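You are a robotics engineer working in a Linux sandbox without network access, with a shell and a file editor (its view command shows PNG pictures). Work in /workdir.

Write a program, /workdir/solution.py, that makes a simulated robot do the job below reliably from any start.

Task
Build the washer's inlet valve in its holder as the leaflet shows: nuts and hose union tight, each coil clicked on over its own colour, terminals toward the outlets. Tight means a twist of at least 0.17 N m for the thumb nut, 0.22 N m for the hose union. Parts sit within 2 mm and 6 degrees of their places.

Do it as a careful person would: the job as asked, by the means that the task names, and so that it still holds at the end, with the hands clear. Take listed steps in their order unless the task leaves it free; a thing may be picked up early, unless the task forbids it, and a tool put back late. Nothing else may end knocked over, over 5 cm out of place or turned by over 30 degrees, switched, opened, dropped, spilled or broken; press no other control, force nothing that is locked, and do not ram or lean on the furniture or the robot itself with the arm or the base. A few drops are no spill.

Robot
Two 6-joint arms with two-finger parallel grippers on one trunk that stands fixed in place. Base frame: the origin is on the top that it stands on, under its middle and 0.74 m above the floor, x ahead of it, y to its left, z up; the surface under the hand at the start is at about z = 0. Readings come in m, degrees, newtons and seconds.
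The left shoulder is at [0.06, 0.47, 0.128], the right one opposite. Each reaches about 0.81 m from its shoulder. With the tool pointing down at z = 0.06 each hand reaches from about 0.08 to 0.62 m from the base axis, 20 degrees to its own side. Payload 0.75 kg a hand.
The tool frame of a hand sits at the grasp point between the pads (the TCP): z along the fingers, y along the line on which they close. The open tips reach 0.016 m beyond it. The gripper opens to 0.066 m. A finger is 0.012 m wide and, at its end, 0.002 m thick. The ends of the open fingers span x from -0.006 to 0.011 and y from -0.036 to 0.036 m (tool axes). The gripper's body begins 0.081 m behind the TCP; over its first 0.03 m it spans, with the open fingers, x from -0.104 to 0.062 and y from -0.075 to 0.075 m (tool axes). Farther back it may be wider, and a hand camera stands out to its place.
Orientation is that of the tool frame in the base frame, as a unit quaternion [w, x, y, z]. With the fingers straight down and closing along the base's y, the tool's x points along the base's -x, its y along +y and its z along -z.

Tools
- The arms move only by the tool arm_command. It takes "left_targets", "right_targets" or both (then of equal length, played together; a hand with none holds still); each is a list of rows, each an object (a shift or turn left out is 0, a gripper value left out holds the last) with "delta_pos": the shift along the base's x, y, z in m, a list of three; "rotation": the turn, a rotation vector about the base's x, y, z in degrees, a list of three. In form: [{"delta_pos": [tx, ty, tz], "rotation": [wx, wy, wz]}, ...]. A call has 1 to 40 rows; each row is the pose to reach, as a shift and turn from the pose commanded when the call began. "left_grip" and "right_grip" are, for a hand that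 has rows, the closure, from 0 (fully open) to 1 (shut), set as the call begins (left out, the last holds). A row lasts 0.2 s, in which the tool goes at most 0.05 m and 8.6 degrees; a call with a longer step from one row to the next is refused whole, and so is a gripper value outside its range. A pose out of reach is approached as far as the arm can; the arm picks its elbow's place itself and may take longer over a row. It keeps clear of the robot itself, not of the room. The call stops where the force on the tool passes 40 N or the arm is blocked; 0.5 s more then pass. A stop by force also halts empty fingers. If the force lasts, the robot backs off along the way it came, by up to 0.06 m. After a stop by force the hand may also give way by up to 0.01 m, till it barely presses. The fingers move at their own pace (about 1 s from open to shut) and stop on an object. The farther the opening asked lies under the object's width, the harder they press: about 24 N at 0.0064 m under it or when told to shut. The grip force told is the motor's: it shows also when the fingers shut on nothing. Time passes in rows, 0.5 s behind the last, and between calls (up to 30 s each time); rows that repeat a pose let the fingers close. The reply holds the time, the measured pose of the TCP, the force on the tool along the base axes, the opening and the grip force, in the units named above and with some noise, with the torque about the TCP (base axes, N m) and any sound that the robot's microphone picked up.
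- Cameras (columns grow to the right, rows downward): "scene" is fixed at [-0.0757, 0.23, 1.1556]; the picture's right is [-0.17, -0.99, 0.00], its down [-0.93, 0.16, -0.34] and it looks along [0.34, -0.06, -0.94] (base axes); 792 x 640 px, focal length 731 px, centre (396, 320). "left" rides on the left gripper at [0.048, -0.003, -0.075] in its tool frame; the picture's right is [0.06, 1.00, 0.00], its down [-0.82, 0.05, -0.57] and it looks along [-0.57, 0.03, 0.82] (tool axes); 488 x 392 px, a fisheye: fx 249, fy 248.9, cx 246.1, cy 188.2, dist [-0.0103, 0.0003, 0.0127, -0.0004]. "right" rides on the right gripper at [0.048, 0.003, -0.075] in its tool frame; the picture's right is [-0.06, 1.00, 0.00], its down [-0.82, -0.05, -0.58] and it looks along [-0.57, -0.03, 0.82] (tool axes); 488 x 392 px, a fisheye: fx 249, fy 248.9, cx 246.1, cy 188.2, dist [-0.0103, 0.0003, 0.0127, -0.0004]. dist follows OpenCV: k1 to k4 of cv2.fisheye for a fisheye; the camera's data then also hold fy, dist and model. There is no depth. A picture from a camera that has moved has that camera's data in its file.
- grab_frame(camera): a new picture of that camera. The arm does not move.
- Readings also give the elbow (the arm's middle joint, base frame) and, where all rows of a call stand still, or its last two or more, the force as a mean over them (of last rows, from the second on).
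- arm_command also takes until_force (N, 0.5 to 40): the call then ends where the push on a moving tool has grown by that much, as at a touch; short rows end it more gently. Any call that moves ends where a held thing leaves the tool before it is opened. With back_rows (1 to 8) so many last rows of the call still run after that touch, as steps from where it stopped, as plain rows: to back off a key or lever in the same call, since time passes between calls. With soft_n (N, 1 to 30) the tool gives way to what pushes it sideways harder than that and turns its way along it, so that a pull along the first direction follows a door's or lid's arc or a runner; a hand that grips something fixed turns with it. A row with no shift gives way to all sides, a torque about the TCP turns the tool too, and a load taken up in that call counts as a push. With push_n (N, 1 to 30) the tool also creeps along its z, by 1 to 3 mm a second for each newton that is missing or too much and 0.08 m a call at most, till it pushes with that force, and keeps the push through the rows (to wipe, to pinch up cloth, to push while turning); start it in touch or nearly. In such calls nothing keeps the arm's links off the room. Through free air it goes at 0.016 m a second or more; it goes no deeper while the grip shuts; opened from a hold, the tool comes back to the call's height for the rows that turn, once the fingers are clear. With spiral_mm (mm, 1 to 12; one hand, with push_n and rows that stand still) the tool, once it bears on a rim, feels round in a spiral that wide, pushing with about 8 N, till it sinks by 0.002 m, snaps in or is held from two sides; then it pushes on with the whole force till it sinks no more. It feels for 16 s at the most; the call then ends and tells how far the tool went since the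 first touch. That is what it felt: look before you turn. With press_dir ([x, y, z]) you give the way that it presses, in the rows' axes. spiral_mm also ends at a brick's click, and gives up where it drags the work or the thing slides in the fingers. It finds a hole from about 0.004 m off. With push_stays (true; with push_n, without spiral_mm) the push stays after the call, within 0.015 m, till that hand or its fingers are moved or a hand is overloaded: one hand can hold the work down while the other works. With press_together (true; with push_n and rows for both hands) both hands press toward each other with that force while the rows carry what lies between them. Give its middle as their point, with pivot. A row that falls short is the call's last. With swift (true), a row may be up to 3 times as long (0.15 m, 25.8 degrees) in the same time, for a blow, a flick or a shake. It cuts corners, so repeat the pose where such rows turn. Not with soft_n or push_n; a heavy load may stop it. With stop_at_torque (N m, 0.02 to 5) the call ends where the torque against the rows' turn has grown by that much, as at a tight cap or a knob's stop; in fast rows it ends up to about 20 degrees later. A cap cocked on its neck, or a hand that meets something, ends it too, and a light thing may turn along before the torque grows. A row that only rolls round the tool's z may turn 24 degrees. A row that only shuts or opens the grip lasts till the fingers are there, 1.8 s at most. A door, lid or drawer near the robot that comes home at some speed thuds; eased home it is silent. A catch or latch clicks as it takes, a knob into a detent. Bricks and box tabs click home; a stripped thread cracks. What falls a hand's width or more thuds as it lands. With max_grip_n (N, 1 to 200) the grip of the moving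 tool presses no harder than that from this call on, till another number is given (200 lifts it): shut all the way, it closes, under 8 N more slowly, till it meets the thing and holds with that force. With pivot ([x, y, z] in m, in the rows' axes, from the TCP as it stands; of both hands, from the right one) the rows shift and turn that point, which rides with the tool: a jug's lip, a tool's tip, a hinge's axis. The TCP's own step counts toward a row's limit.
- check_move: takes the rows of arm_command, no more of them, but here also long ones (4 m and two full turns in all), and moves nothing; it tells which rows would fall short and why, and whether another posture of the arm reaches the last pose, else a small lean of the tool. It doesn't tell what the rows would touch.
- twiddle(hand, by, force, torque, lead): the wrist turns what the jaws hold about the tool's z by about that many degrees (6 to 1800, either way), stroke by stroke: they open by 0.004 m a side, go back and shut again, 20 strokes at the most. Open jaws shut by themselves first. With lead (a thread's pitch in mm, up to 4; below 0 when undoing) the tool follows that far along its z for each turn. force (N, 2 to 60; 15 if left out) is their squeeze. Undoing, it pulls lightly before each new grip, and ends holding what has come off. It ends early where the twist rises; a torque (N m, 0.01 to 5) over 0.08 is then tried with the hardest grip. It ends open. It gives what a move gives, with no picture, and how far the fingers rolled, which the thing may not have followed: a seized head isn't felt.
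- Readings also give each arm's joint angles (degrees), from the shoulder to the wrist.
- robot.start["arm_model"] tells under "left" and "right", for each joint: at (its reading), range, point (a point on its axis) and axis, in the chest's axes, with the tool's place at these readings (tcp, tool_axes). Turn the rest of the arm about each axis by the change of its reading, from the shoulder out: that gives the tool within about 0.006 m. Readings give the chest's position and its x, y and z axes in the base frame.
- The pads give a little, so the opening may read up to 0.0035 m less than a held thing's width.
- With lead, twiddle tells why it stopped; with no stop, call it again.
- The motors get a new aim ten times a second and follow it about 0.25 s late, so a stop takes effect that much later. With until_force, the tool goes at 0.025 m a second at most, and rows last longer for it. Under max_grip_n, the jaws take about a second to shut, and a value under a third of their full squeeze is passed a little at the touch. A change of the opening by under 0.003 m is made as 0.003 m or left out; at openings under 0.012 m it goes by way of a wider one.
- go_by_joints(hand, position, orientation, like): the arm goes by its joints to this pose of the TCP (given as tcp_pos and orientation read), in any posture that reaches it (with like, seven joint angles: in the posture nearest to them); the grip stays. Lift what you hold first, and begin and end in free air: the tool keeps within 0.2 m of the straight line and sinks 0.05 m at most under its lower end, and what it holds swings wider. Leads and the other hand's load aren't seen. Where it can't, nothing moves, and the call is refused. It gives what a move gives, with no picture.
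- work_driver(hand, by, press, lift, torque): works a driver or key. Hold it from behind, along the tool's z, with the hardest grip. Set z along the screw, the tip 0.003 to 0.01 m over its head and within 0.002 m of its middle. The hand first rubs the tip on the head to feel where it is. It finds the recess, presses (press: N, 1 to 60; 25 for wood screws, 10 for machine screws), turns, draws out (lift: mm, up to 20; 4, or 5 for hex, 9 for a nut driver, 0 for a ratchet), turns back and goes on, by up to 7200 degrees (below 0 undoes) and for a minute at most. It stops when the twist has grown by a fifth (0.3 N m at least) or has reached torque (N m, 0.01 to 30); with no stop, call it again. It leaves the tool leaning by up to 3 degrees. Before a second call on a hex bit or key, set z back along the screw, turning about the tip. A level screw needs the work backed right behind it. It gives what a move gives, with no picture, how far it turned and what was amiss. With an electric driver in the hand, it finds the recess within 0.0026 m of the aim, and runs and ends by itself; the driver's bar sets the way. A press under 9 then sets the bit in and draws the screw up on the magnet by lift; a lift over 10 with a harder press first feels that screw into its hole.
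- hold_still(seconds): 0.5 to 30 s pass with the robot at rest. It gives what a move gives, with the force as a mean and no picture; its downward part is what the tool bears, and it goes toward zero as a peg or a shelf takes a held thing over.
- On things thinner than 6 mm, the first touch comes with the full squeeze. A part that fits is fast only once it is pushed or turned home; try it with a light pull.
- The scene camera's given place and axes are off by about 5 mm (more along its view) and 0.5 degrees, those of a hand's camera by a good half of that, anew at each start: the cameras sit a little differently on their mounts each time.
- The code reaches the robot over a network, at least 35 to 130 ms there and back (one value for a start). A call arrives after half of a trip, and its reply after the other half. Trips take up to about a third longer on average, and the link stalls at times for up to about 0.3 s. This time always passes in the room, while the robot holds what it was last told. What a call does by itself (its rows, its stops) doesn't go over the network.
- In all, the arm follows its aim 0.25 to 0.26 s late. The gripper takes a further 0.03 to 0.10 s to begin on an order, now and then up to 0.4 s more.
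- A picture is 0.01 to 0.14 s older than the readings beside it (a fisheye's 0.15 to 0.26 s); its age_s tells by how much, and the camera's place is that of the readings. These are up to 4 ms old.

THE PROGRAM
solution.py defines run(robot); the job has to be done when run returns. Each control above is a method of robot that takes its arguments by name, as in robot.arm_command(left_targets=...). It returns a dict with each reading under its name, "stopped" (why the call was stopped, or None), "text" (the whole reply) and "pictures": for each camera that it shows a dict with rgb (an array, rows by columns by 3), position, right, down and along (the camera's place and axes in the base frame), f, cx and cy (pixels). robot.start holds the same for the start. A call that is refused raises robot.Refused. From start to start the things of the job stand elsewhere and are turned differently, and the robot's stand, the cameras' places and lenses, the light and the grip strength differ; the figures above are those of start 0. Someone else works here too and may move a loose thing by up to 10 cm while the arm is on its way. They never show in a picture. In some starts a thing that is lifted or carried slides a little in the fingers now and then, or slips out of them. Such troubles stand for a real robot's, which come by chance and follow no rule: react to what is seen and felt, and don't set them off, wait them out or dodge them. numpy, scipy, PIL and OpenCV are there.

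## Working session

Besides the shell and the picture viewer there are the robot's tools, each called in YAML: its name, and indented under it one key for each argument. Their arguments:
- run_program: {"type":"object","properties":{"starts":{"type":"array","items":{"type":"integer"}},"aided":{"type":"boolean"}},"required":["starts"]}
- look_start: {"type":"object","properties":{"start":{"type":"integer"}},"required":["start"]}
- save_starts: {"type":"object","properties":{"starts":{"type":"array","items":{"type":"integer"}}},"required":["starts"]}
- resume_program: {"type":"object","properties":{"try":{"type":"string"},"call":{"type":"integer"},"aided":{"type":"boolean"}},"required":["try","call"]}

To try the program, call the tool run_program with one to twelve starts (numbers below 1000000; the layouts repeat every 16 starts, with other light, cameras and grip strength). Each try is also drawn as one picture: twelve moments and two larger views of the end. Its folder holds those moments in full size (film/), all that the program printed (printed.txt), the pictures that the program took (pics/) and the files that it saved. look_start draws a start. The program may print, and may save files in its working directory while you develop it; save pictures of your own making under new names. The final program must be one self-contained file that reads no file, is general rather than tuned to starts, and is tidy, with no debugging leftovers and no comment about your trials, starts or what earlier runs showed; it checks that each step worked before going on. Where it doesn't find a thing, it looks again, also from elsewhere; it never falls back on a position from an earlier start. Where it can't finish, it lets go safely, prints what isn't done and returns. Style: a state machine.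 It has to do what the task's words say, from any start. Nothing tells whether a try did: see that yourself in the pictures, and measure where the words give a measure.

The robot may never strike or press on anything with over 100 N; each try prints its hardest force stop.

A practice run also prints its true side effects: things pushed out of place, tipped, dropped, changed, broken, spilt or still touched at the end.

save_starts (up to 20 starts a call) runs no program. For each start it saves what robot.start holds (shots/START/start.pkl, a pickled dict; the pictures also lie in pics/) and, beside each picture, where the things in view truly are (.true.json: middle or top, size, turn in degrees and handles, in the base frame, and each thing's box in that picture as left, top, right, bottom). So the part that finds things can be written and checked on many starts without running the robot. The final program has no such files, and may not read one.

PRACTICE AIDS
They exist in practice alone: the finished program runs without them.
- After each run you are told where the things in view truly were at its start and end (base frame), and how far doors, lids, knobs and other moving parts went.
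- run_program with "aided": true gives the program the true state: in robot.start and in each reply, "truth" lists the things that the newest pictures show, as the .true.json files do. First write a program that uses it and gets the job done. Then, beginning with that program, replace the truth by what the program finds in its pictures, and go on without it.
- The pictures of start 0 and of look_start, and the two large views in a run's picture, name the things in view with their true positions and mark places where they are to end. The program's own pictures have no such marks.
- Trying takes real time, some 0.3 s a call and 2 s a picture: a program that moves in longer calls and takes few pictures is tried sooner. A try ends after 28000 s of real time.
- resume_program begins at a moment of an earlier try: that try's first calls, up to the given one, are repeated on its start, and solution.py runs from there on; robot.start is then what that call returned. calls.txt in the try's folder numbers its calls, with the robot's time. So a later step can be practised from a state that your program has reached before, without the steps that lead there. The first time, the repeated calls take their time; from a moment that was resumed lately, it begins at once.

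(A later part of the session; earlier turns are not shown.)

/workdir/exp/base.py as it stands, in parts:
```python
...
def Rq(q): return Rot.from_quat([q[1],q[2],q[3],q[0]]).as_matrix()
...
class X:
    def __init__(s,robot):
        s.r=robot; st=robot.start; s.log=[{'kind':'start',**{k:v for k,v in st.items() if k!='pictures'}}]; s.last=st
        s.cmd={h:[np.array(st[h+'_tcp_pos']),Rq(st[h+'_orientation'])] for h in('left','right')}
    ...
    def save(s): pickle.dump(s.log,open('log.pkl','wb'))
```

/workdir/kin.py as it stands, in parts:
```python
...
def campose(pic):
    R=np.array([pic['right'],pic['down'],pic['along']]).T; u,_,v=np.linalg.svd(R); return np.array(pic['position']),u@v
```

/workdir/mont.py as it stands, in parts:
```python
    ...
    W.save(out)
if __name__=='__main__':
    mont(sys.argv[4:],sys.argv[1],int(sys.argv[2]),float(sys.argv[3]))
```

View /workdir/v/m.png

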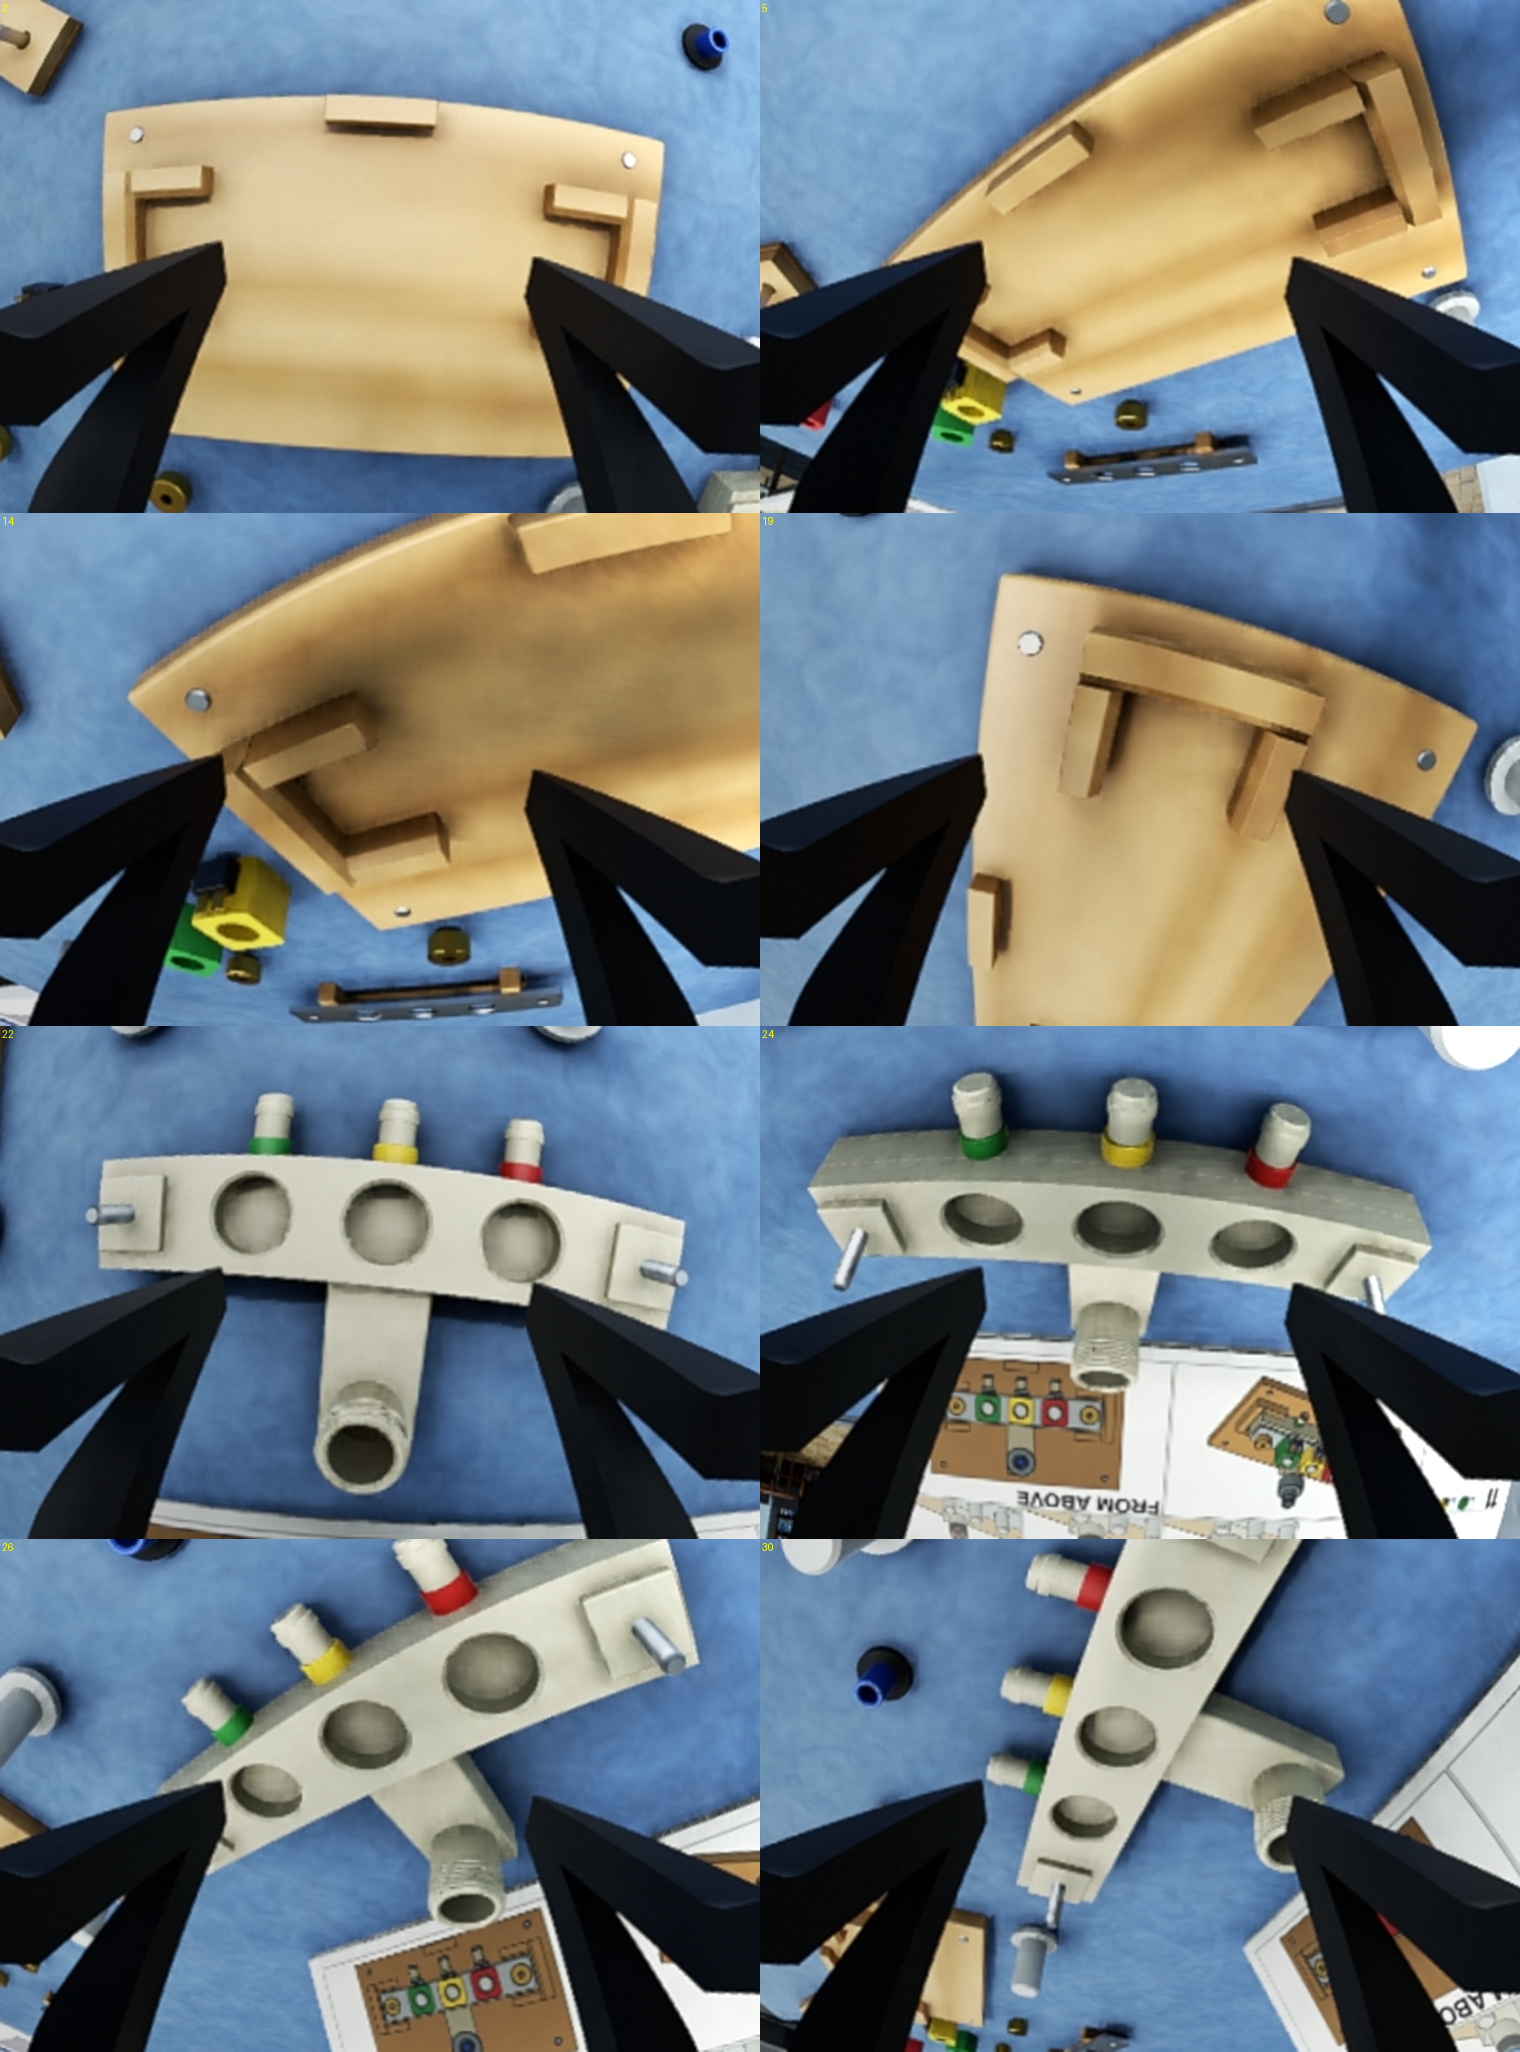

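```bash
cd /workdir; cat > geo.py <<'EOF'
import numpy as np, cv2, pickle
from kin import *
FX,FY,CX,CY=249.0,248.9,246.1,188.2
KD=[-0.0103,0.0003,0.0127,-0.0004]
def proj(Pc):
    r=np.hypot(Pc[...,0],Pc[...,1])+1e-12; th=np.arctan2(r,Pc[...,2]); t2=th*th
    d=th*(1+t2*(KD[0]+t2*(KD[1]+t2*(KD[2]+t2*KD[3]))))/r
    return np.stack([FX*Pc[...,0]*d+CX,FY*Pc[...,1]*d+CY],-1)
def unproj(uv):
    uv=np.asarray(uv,float); x=(uv[...,0]-CX)/FX;y=(uv[...,1]-CY)/FY; rd=np.hypot(x,y)+1e-12; th=rd.copy()
    for i in range(8):
        t2=th*th; th=rd/(1+t2*(KD[0]+t2*(KD[1]+t2*(KD[2]+t2*KD[3]))))
    s=np.sin(th)/rd
    return np.stack([x*s,y*s,np.cos(th)],-1)
def w2i(P,pose): return proj((P-pose[0])@pose[1])
def i2w(uv,pose,z=0):
    d=unproj(uv)@pose[1].T; return pose[0]+d*((z-pose[0][2])/d[...,2])[...,None]
def pics(run):
    import glob
    L=pickle.load(open(glob.glob(f'runs/{run:03d}_*/log.pkl')[0],'rb')); return L,[e for e in L if e['kind']=='pic']
EOF
cat > sfm.py <<'EOF'
from geo import *
import sys,json
from scipy.optimize import least_squares
from scipy.sparse import lil_matrix
RES=0.0007; X0,Y0=0.0,-0.45; NX,NY=int(.7/RES),int(1.05/RES)
gx,gy=np.meshgrid(np.arange(NX)*RES+X0,np.arange(NY)*RES+Y0,indexing='ij'); G=np.stack([gx,gy,0*gx],-1).astype(np.float32)
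def ortho(rgb,pose):
    f=rgb.astype(np.float32); s=f.sum(2)+1
    ok=(f[...,2]/s>0.385)&(f[...,2]/s<0.56)&(f[...,1]/s>0.30)&(s>170)
    ok=cv2.erode(ok.astype(np.uint8),np.ones((7,7)))
    g=np.log(s); m=ok.astype(np.float32)
    Pc=(G-pose[0].astype(np.float32))@pose[1].astype(np.float32); uv=proj(Pc).astype(np.float32)
    d=np.linalg.norm(Pc,axis=-1)
    M=cv2.remap(m,uv,None,cv2.INTER_LINEAR)*(d*d/pose[0][2]<0.45)>0.99
    I=cv2.remap(g,uv,None,cv2.INTER_LINEAR); Mf=M.astype(np.float32)
    bl=lambda s: cv2.GaussianBlur(I*Mf,(0,0),s)/(cv2.GaussianBlur(Mf,(0,0),s)+1e-6)
    return (bl(1.2)-bl(5))*Mf,M
def match(P,poses,search,pairs=None):
    O=[ortho(p['pic']['rgb'],q) for p,q in zip(P,poses)]
    h=22; out=[]
    C=[(i,j) for i in range(h+search,NX-h-search,30) for j in range(h+search,NY-h-search,30)]
    cov=np.array([[o[1][i-h:i+h+1,j-h:j+h+1].mean() for i,j in C] for o in O])
    for c,(i,j) in enumerate(C):
        v=np.where(cov[:,c]>0.97)[0]
        if len(v)<2: continue
        w=np.array([X0+i*RES,Y0+j*RES,0]); a=min(v,key=lambda k:np.sum((poses[k][0]-w)**2)/poses[k][0][2])
        T=O[a][0][i-h:i+h+1,j-h:j+h+1]
        for b in v:
            if b==a: continue
            r=cv2.matchTemplate(O[b][0][i-h-search:i+h+search+1,j-h-search:j+h+search+1],T,cv2.TM_CCOEFF_NORMED)
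            y,x=np.unravel_index(r.argmax(),r.shape)
            if r[y,x]<0.6 or min(y,x)==0 or max(y,x)==2*search: continue
            dy=(r[y-1,x]-r[y+1,x])/(2*(r[y-1,x]-2*r[y,x]+r[y+1,x]));dx=(r[y,x-1]-r[y,x+1])/(2*(r[y,x-1]-2*r[y,x]+r[y,x+1]))
            out.append((a,b,*w2i(w,poses[a]),*w2i(w+[(y+dy-search)*RES,(x+dx-search)*RES,0],poses[b])))
    return np.array(out)
def solve(M,prior,poses,fs,extra=None):
    n=len(poses); a=M[:,0].astype(int);b=M[:,1].astype(int); ra=unproj(M[:,2:4]); 
    R0=np.array([p[1] for p in prior]);t0=np.array([p[0] for p in prior])
    x0=np.array([np.r_[p[0]-q[0],Rot.from_matrix(p[1]@q[1].T).as_rotvec()] for p,q in zip(poses,prior)])
    def f(x):
        x=x.reshape(n,6); R=Rot.from_rotvec(x[:,3:]).as_matrix()@R0; t=t0+x[:,:3]
        d=np.einsum('nij,nj->ni',R[a],ra); W=t[a]-d*(t[a,2]/d[:,2])[:,None]
        e=proj(np.einsum('nji,nj->ni',R[b],W-t[b]))-M[:,4:6]
        return np.r_[e.ravel(),(x/[.02,.02,.02,.2,.2,.2]).ravel()*0.3]
    S=lil_matrix((2*len(M)+6*n,6*n))
    for k in range(len(M)):
        S[2*k:2*k+2,6*a[k]:6*a[k]+6]=1;S[2*k:2*k+2,6*b[k]:6*b[k]+6]=1
    for k in range(6*n): S[2*len(M)+k,k]=1
    from scipy.optimize._numdiff import approx_derivative,group_columns
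    x=x0.ravel(); S=S.tocsr(); gr=group_columns(S)
    for it in range(25):
        r=f(x); J=approx_derivative(f,x,sparsity=(S,gr),method='2-point',abs_step=1e-7)
        e=np.linalg.norm(r[:2*len(M)].reshape(-1,2),axis=1); s=max(fs,20*0.7**it); w=np.r_[np.repeat(1/(1+(e/s)**2),2),np.ones(6*n)]
        JW=J.T.multiply(w); x=x-np.linalg.solve((JW@J).toarray(),JW@r)
    print('matches',len(M),'median',np.median(e),'inl',(e<1).mean())
    x=x.reshape(n,6); R=Rot.from_rotvec(x[:,3:]).as_matrix()@R0
    cnt=np.bincount(np.r_[a[e<1],b[e<1]],minlength=n)
    return [(t0[i]+x[i,:3],R[i]) for i in range(n)],x,cnt
if __name__=='__main__':
    L,P=pics(5); P=P[:63]
    L3=pickle.load(open('runs/003_start0/log.pkl','rb'))
    P+=[{'cam':c,'tag':'r3','pic':r['pictures'][c]} for r in L3 for c in r['pictures'] if c!='scene']
    prior=[campose(p['pic']) for p in P]; poses=prior
    for s,fs in((40,2),(12,1),(4,.5)):
        M=match(P,poses,s); poses,x,cnt=solve(M,prior,poses,fs)
    np.set_printoptions(precision=1,suppress=True,linewidth=200)
    for i in range(0,len(P),3): print(i,P[i]['cam'],cnt[i],x[i,:3]*1000,np.degrees(x[i,3:]))
    pickle.dump((P,poses,cnt,M),open('sfm0.pkl','wb'))
EOF
time python3 sfm.py
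```

```text
matches 2024 median 0.22709682914563017 inl 0.9708498023715415
matches 2152 median 0.1631799087036543 inl 0.9893122676579925
matches 2205 median 0.16002306085589493 inl 0.9832199546485261
0 left 50 [2.1 1.2 4.3] [-0.9  1.8  0. ]
3 left 47 [ 3.7 -0.9  2.7] [-1.6  1.9  0.1]
6 left 14 [1.1 1.4 3.5] [0.  1.7 1. ]
9 left 23 [ 1.5 -4.3  3.5] [-1.4  1.   1. ]
12 left 113 [3.1 1.  4.3] [-1.   1.7  0.4]
15 left 75 [ 2.7 -3.5  2.5] [-1.4  1.9  0.2]
18 left 51 [ 0.7 -0.7  3. ] [-0.5  0.9  1.4]
21 left 45 [0.5 2.1 1.8] [-1.8  0.4  0.7]
24 left 8 [-0.9  2.2  2.5] [-0.6  0.6  1.6]
27 left 30 [-2.   3.3  1.8] [-1.1  0.8  0.9]
30 left 25 [ 0.5 -1.9  2.2] [-2.1 -0.5  0.9]
33 left 113 [ 0.3 -1.6  0.4] [-2.1  0.9  0.9]
36 left 19 [-0.3 -0.5  1.8] [-1.2  0.3  1.5]
39 left 78 [-0.6 -3.4  1.5] [-1.3  1.4  1.1]
42 left 27 [-0.4 -0.7  2.4] [-0.2  1.1  1.5]
45 left 65 [-2.  -3.7  0.9] [-1.5  1.2  1.1]
48 left 50 [-1.5 -2.   2.2] [-0.9  1.2  1.3]
51 right 34 [-2.9  2.5 -4.9] [ 0.1 -1.8 -4.1]
54 right 19 [-4.4  1.7  0.6] [ 2.6  0.8 -1.8]
57 right 11 [-3.5  2.8 -1.7] [ 0.6  0.6 -3.1]
60 right 66 [ 0.6  2.2 -2.2] [ 0.2 -2.  -3.9]
63 left 73 [ 0.5 -0.1  4.9] [-1.7  1.1  0. ]
66 left 121 [1.  1.1 2.3] [-1.5  0.8  0.8]
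69 left 45 [0.7 1.8 2.5] [-1.2  1.6  0.3]
72 right 40 [-1.8  2.4 -3.4] [ 0.8 -1.4 -3.9]
75 right 69 [ 2.6  4.  -4.3] [-0.1 -2.  -3.2]
78 right 80 [-2.3 -0.1 -7.5] [ 0.4 -2.  -3.5]
real	0m26.822s
user	0m26.024s
sys	0m2.416s
```

```bash
cd /workdir; cat > errfit.py <<'EOF'
from geo import *
from scipy.optimize import least_squares
np.set_printoptions(precision=2,suppress=True,linewidth=200)
P,poses,cnt,M=pickle.load(open('sfm0.pkl','rb'))
L,_=pics(5); st=L[0]
K={h:Kin(st['arm_model'][h],np.array(st['chest position'])) for h in('left','right')}
# nominal mount
for h in('left','right'):
    T=[];E=[]
    for p in P[:63]:
        if p['cam']!=h: continue
        t,R=campose(p['pic']); r=p['read']; Rt=Rq(r[h+'_orientation']); tp=np.array(r[h+'_tcp_pos'])
        T.append(np.r_[Rt.T@(t-tp)*1000,Rot.from_matrix(Rt.T@R).as_rotvec(degrees=True)])
        pp,RR=K[h].fk(np.radians(np.array(r[h+'_joint angles'])[IDX])); E.append((pp-tp)*1000)
    T=np.array(T); print(h,T.mean(0),T.std(0),'fk err',np.mean(E,0),np.std(E,0))
    K[h].mt=T.mean(0)[:3]/1000; K[h].mR=rv(np.radians(T.mean(0)[3:]))
for p in P:
    h=p['cam']; k=K[h]; t,R=campose(p['pic']); Rt=R@k.mR.T; tp=t-Rt@k.mt
    q0=np.radians(np.array(p['read'][h+'_joint angles'])[IDX]) if 'read' in p else np.radians([40,20,80,0,80,40])
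    p['q']=k.ik(tp,Rt,q0); p['tp']=tp;p['Rt']=Rt
pickle.dump((P,poses,cnt,M,K),open('sfm1.pkl','wb'))
idx=[i for i,p in enumerate(P) if p['cam']=='left' and cnt[i]>25]
k=K['left']
# express true pose as joint deltas
for i in idx[::2]:
    p=P[i]; Rt=poses[i][1]@k.mR.T; tp=poses[i][0]-Rt@k.mt
    print(i,cnt[i],np.degrees(p['q']).round(0),np.degrees(k.ik(tp,Rt,p['q'])-p['q']))
def tau(k,q):
    p,R,J,pt=k.fk(q,True); ax=J[3:].T
    C=[(1,(pt[1]+pt[2])/2,0.8),(2,(pt[2]+pt[4])/2,0.9),(4,pt[4]+R[:,2]*0.08,0.8)]
    return np.array([sum(np.cross(c-pt[j],[0,0,-9.81*m])@ax[j] for l,c,m in C if l>=j) for j in range(6)])
def fit(mode):
    def f(x):
        out=[]
        for i in idx:
            p=P[i]; t=tau(k,p['q']); q=p['q']+x[:6]
            if mode>=1: q=q+x[16:22]*t
            if mode>=2: q=q+x[22:28]*np.tanh(t/0.03)
            if mode>=3: q=q+x[28:34]*np.sin(p['q'])+x[34:40]*np.cos(p['q'])
            tp,Rt=k.fk(q); ct=tp+Rt@(k.mt+x[6:9]); cR=Rt@rv(x[9:12])@k.mR
            G=rv([0,0,x[12]]); gt=G@poses[i][0]*(1+x[15])+[x[13],x[14],0]; gR=G@poses[i][1]
            out.append(np.r_[(ct-gt)*1000,Rot.from_matrix(cR@gR.T).as_rotvec()*150])
        return np.r_[np.ravel(out),x*5]
    r=least_squares(f,np.zeros(40),loss='soft_l1',f_scale=0.5); e=r.fun[:6*len(idx)].reshape(-1,6); e[:,3:]*=57.3/150
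    x=r.x; print(mode,'rms',e.std(0),'\n off',np.degrees(x[:6]),'mount',x[6:9]*1000,np.degrees(x[9:12]),'scale',x[15]*100,'sag',np.degrees(x[16:22]),'play',np.degrees(x[22:28]),np.degrees(x[28:]))
for m in range(4): fit(m)
EOF
python3 errfit.py
```

```text
left [ 47.63  -3.03 -74.81 -28.1  -26.49  83.68] [0.19 0.17 0.14 0.06 0.05 0.05] fk err [0.07 0.11 0.17] [0.22 0.2  0.28]
right [ 47.29   2.54 -74.33 -26.88 -28.6   90.26] [0.25 0.33 0.16 0.07 0.05 0.05] fk err [-0.04  0.04  0.21] [0.32 0.23 0.33]
0 50 [64. 14. 82. -0. 84. 64.] [-0.9  -0.11 -0.36  2.01  0.46 -1.09]
2 58 [53. 27. 77. 12. 85. 52.] [-0.93 -0.12 -0.13  2.13  0.16 -1.18]
4 29 [60. 22. 89.  1. 70. 20.] [-0.79  0.13 -0.66  2.14  0.23 -0.98]
7 36 [61. 21. 88. -1. 70. 91.] [-1.03 -0.37  0.05  2.37  0.47 -1.24]
10 112 [ 64.  25.  79.  -8.  82. -55.] [-0.42  0.47 -1.28  2.63  0.5  -0.81]
12 113 [64. 37. 68. -0. 76. 64.] [-0.85 -0.19 -0.21  2.02  0.25 -0.95]
16 84 [ 54.  13. 107.   0.  60.  53.] [-0.87 -0.28  0.01  2.08  0.15 -1.07]
18 51 [ 62.  -0. 130. -25.  32.  51.] [-0.47 -0.25 -0.42  1.61  0.65 -0.3 ]
20 53 [ 15.   2. 105.   1.  73.  15.] [-0.93 -0.37  0.12  1.91  0.01 -1.12]
22 63 [13. 21. 92.  4. 82. 11.] [-1.04 -0.14  0.04  2.02 -0.04 -1.33]
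25 33 [ 15.  10. 106.   1.  65. -25.] [-0.7  -0.03 -0.28  2.15  0.12 -0.91]
28 62 [ 15.   9. 107.   0.  64.  45.] [-1.02 -0.47  0.34  1.86  0.13 -1.17]
31 140 [ 35.   3. 118.   0.  59.  35.] [-0.74 -0.23 -0.    1.82  0.2  -0.77]
33 113 [ 36.   5. 117.   1.  59. -25.] [-0.77 -0.07 -0.2   2.65 -0.15 -1.29]
37 121 [ 63.  -6. 133.  -0.  53.  63.] [-0.83 -0.33 -0.04  2.15  0.34 -0.97]
39 78 [ 64.  -4. 131.   1.  53.   4.] [-0.58  0.03 -0.42  2.27 -0.11 -0.82]
41 29 [ 70. -31. 165. -42.   9.  50.] [ 0.57 -0.16 -0.47 -1.91  0.94  4.21]
43 66 [ 48. -18. 145.  -0.  53.  48.] [-0.87 -0.34  0.    2.15  0.34 -1.02]
45 65 [ 50. -16. 144.   1.  53. -11.] [-0.29 -0.04 -0.26  2.32 -0.08 -0.56]
47 27 [ 34. -44. 167.  30.  30. -48.] [ 1.09 -0.56 -0.34  0.31 -0.36  2.35]
63 73 [ 35. -12. 108.   0.  84.  35.] [-0.88 -0.02 -0.72  2.    0.71 -1.04]
65 33 [ 15.   9. 109.   0.  62.  15.] [-0.99 -0.73  0.12  2.08  0.44 -1.24]
67 79 [ 41. -18. 142.   0.  56.  41.] [-1.06 -0.08 -0.23  2.15  0.3  -1.22]
69 45 [53.  8. 94. -0. 77. 53.] [-0.89 -0.26  0.15  2.06  0.16 -1.07]
71 71 [ 36. -11. 108.   0.  83.  35.] [-0.85  0.05 -0.3   2.03  0.13 -1.  ]
0 rms [0.57 0.45 0.65 0.14 0.07 0.06] 
 off [-0.97 -0.22  0.04  2.31  0.13 -0.67] mount [-3.21  2.4  -0.12] [-0.12 -0.2   0.67] scale -0.330531589404431 sag [0. 0. 0. 0. 0. 0.] play [0. 0. 0. 0. 0. 0.] [0. 0. 0. 0. 0. 0. 0. 0. 0. 0. 0. 0.]
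1 rms [0.54 0.43 0.64 0.14 0.08 0.06] 
 off [-0.71 -0.02  0.07  2.32  0.09 -0.68] mount [-3.24  2.42 -0.52] [-0.11 -0.24  0.67] scale -0.28871087752541746 sag [-0.   -0.02 -0.02  0.01 -0.52  0.  ] play [0. 0. 0. 0. 0. 0.] [0. 0. 0. 0. 0. 0. 0. 0. 0. 0. 0. 0.]
2 rms [0.54 0.44 0.64 0.14 0.08 0.06] 
 off [-0.72 -0.03  0.03  2.33  0.1  -0.68] mount [-3.24  2.38 -0.54] [-0.1  -0.24  0.67] scale -0.2873646261698894 sag [ 0.   -0.02 -0.01 -1.24 -0.77 -0.  ] play [0.   0.01 0.03 0.13 0.04 0.  ] [0. 0. 0. 0. 0. 0. 0. 0. 0. 0. 0. 0.]
3 rms [0.52 0.39 0.64 0.12 0.08 0.05] 
 off [-0.67 -0.32  0.24  3.04 -0.63 -0.69] mount [-3.26  2.37 -0.67] [-0.1  -0.24  0.69] scale -0.36513044615351986 sag [-0.    0.07 -0.14 -1.08  0.11 -0.  ] play [ 0.   -0.08  0.24  0.11  0.03  0.  ] [ 0.09 -0.67  0.08  0.11  0.72  0.07  0.18 -0.01  0.06 -0.73  0.13  0.02]
```

```bash
cd /workdir
cat > t.py <<'EOF'
from geo import *
from PIL import Image
np.set_printoptions(precision=3,suppress=True,linewidth=200)
ims=[]
for s in range(16):
    d=pickle.load(open(f'shots/{s}/start.pkl','rb')); p=d['pictures']['scene']; t,R=campose(p)
    gx,gy=np.meshgrid(np.arange(.65,-.1,-.002),np.arange(.6,-.45,-.002),indexing='ij'); Pc=(np.stack([gx,gy,0*gx+.01],-1)-t)@R
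    uv=(Pc[...,:2]/Pc[...,2:]*p['f']+[p['cx'],p['cy']]).astype(np.float32)
    o=cv2.remap(p['rgb'],uv,None,cv2.INTER_LINEAR); f=o.astype(float)
    m=((f[...,0]>f[...,2]*1.4)&(f[...,0]>90)&(abs(gx-.25)<.22)&(abs(gy-.08)<.22)).astype(np.uint8)
    n,lab,st,c=cv2.connectedComponentsWithStats(m); k=1+st[1:,4].argmax()
    r=cv2.minAreaRect(np.stack([gx[lab==k],gy[lab==k]],1).astype(np.float32)*1000)
    x,y=r[0]; print(s,np.round(r[0]),np.round(r[1]),round(r[2]),'rL %.0f rR %.0f'%(np.hypot(x-60,y-470),np.hypot(x-60,y+470)))
    ims.append(o)
    if s<4: 
        for h in('left','right'):
            t,R=campose(d['pictures'][h]); Rt=Rq(d[h+'_orientation']); print('   ',Rt.T@(t-d[h+'_tcp_pos'])*1000,Rot.from_matrix(Rt.T@R).as_rotvec(degrees=True))
Image.fromarray(np.vstack([np.hstack(ims[i*4:i*4+4]) for i in range(4)])).resize((1680,1200)).save('v/m.png')
EOF
python3 t.py
```

```text
0 [312.  85.] [144. 234.] 0 rL 460 rR 610
    [ 47.594  -3.143 -74.956] [-28.121 -26.436  83.689]
    [ 47.03    3.045 -74.182] [-26.84  -28.594  90.272]
1 [301.  91.] [234. 146.] 90 rL 449 rR 611
    [ 47.136  -3.188 -74.861] [-28.004 -26.462  83.541]
    [ 47.79    2.999 -74.461] [-26.814 -28.61   90.102]
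2 [312.  98.] [248. 152.] 90 rL 449 rR 621
    [ 47.381  -2.682 -74.673] [-28.012 -26.354  83.567]
    [ 47.832   3.095 -74.367] [-26.767 -28.5    90.229]
3 [312.  77.] [234. 144.] 90 rL 467 rR 602
    [ 47.586  -3.09  -74.763] [-28.117 -26.481  83.445]
    [ 47.24    3.    -74.359] [-26.821 -28.525  90.067]
4 [242.  78.] [237. 149.] 89 rL 432 rR 578
5 [302.  82.] [248. 152.] 90 rL 457 rR 603
6 [254.  88.] [148. 236.] 0 rL 428 rR 591
7 [234.  76.] [244. 148.] 90 rL 431 rR 573
8 [303.  82.] [240. 150.] 90 rL 458 rR 603
9 [301.  78.] [150. 236.] 0 rL 460 rR 599
10 [198.  72.] [240. 148.] 90 rL 421 rR 559
11 [165.  35.] [246. 150.] 90 rL 447 rR 516
12 [309.  73.] [246. 146.] 90 rL 469 rR 597
13 [278. 105.] [234. 146.] 89 rL 425 rR 615
14 [207.  86.] [238. 147.] 89 rL 411 rR 575
15 [308.  87.] [238. 148.] 90 rL 456 rR 610
```

View /workdir/v/m.png

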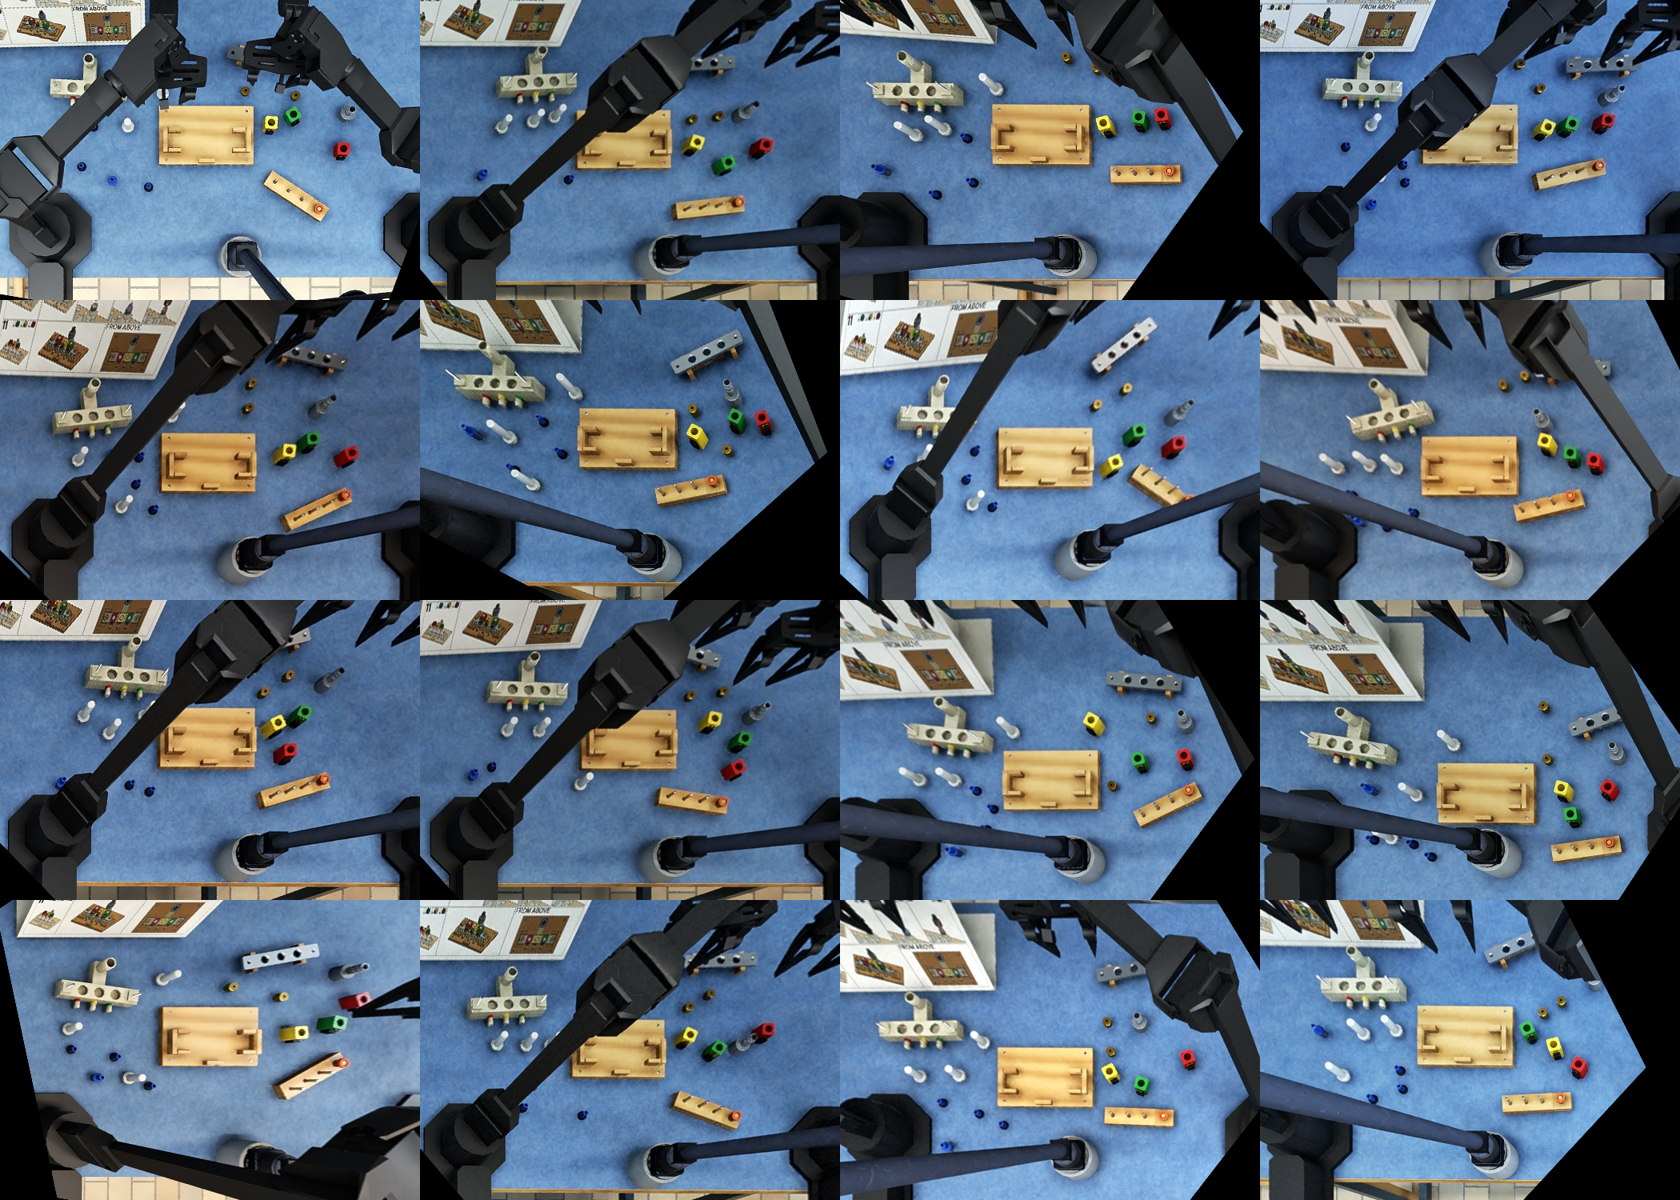

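```bash
cd /workdir
cat > t.py <<'EOF'
from geo import *
from PIL import Image,ImageDraw
P,poses,cnt,M,K=pickle.load(open('sfm1.pkl','rb'))
def orth(i,c,yaw,z,xr,yr,s=5):
    gx,gy=np.meshgrid(np.arange(xr[0],xr[1],1/s),np.arange(yr[1],yr[0],-1/s)); W=np.stack([gx,gy,0*gx+z],-1)/1000@rv([0,0,np.radians(yaw)]).T+[c[0],c[1],0]
    o=Image.fromarray(cv2.remap(P[i]['pic']['rgb'],w2i(W,poses[i]).astype(np.float32),None,cv2.INTER_CUBIC)); d=ImageDraw.Draw(o)
    for x in range(xr[0],xr[1],10):
        for y in range(yr[0],yr[1],10): d.rectangle([(x-xr[0])*s-1,(yr[1]-y)*s-1,(x-xr[0])*s,(yr[1]-y)*s],fill='red')
        d.text(((x-xr[0])*s,0),str(x),fill='black')
    for y in range(yr[0],yr[1],10): d.text((0,(yr[1]-y)*s-5),str(y),fill='black')
    return np.array(o)
if __name__=='__main__':
  Image.fromarray(np.vstack([np.hstack([orth(i,(.312,.085),-90,10,(-130,130),(-80,80),3) for i in (0,10)]),np.hstack([orth(i,(.415,.372),-92,26,(-110,110),(-50,90),780/220)[:,:780] for i in (22,21)])])).save('v/m.png')
EOF
python3 t.py
```

```text
(no output)
```

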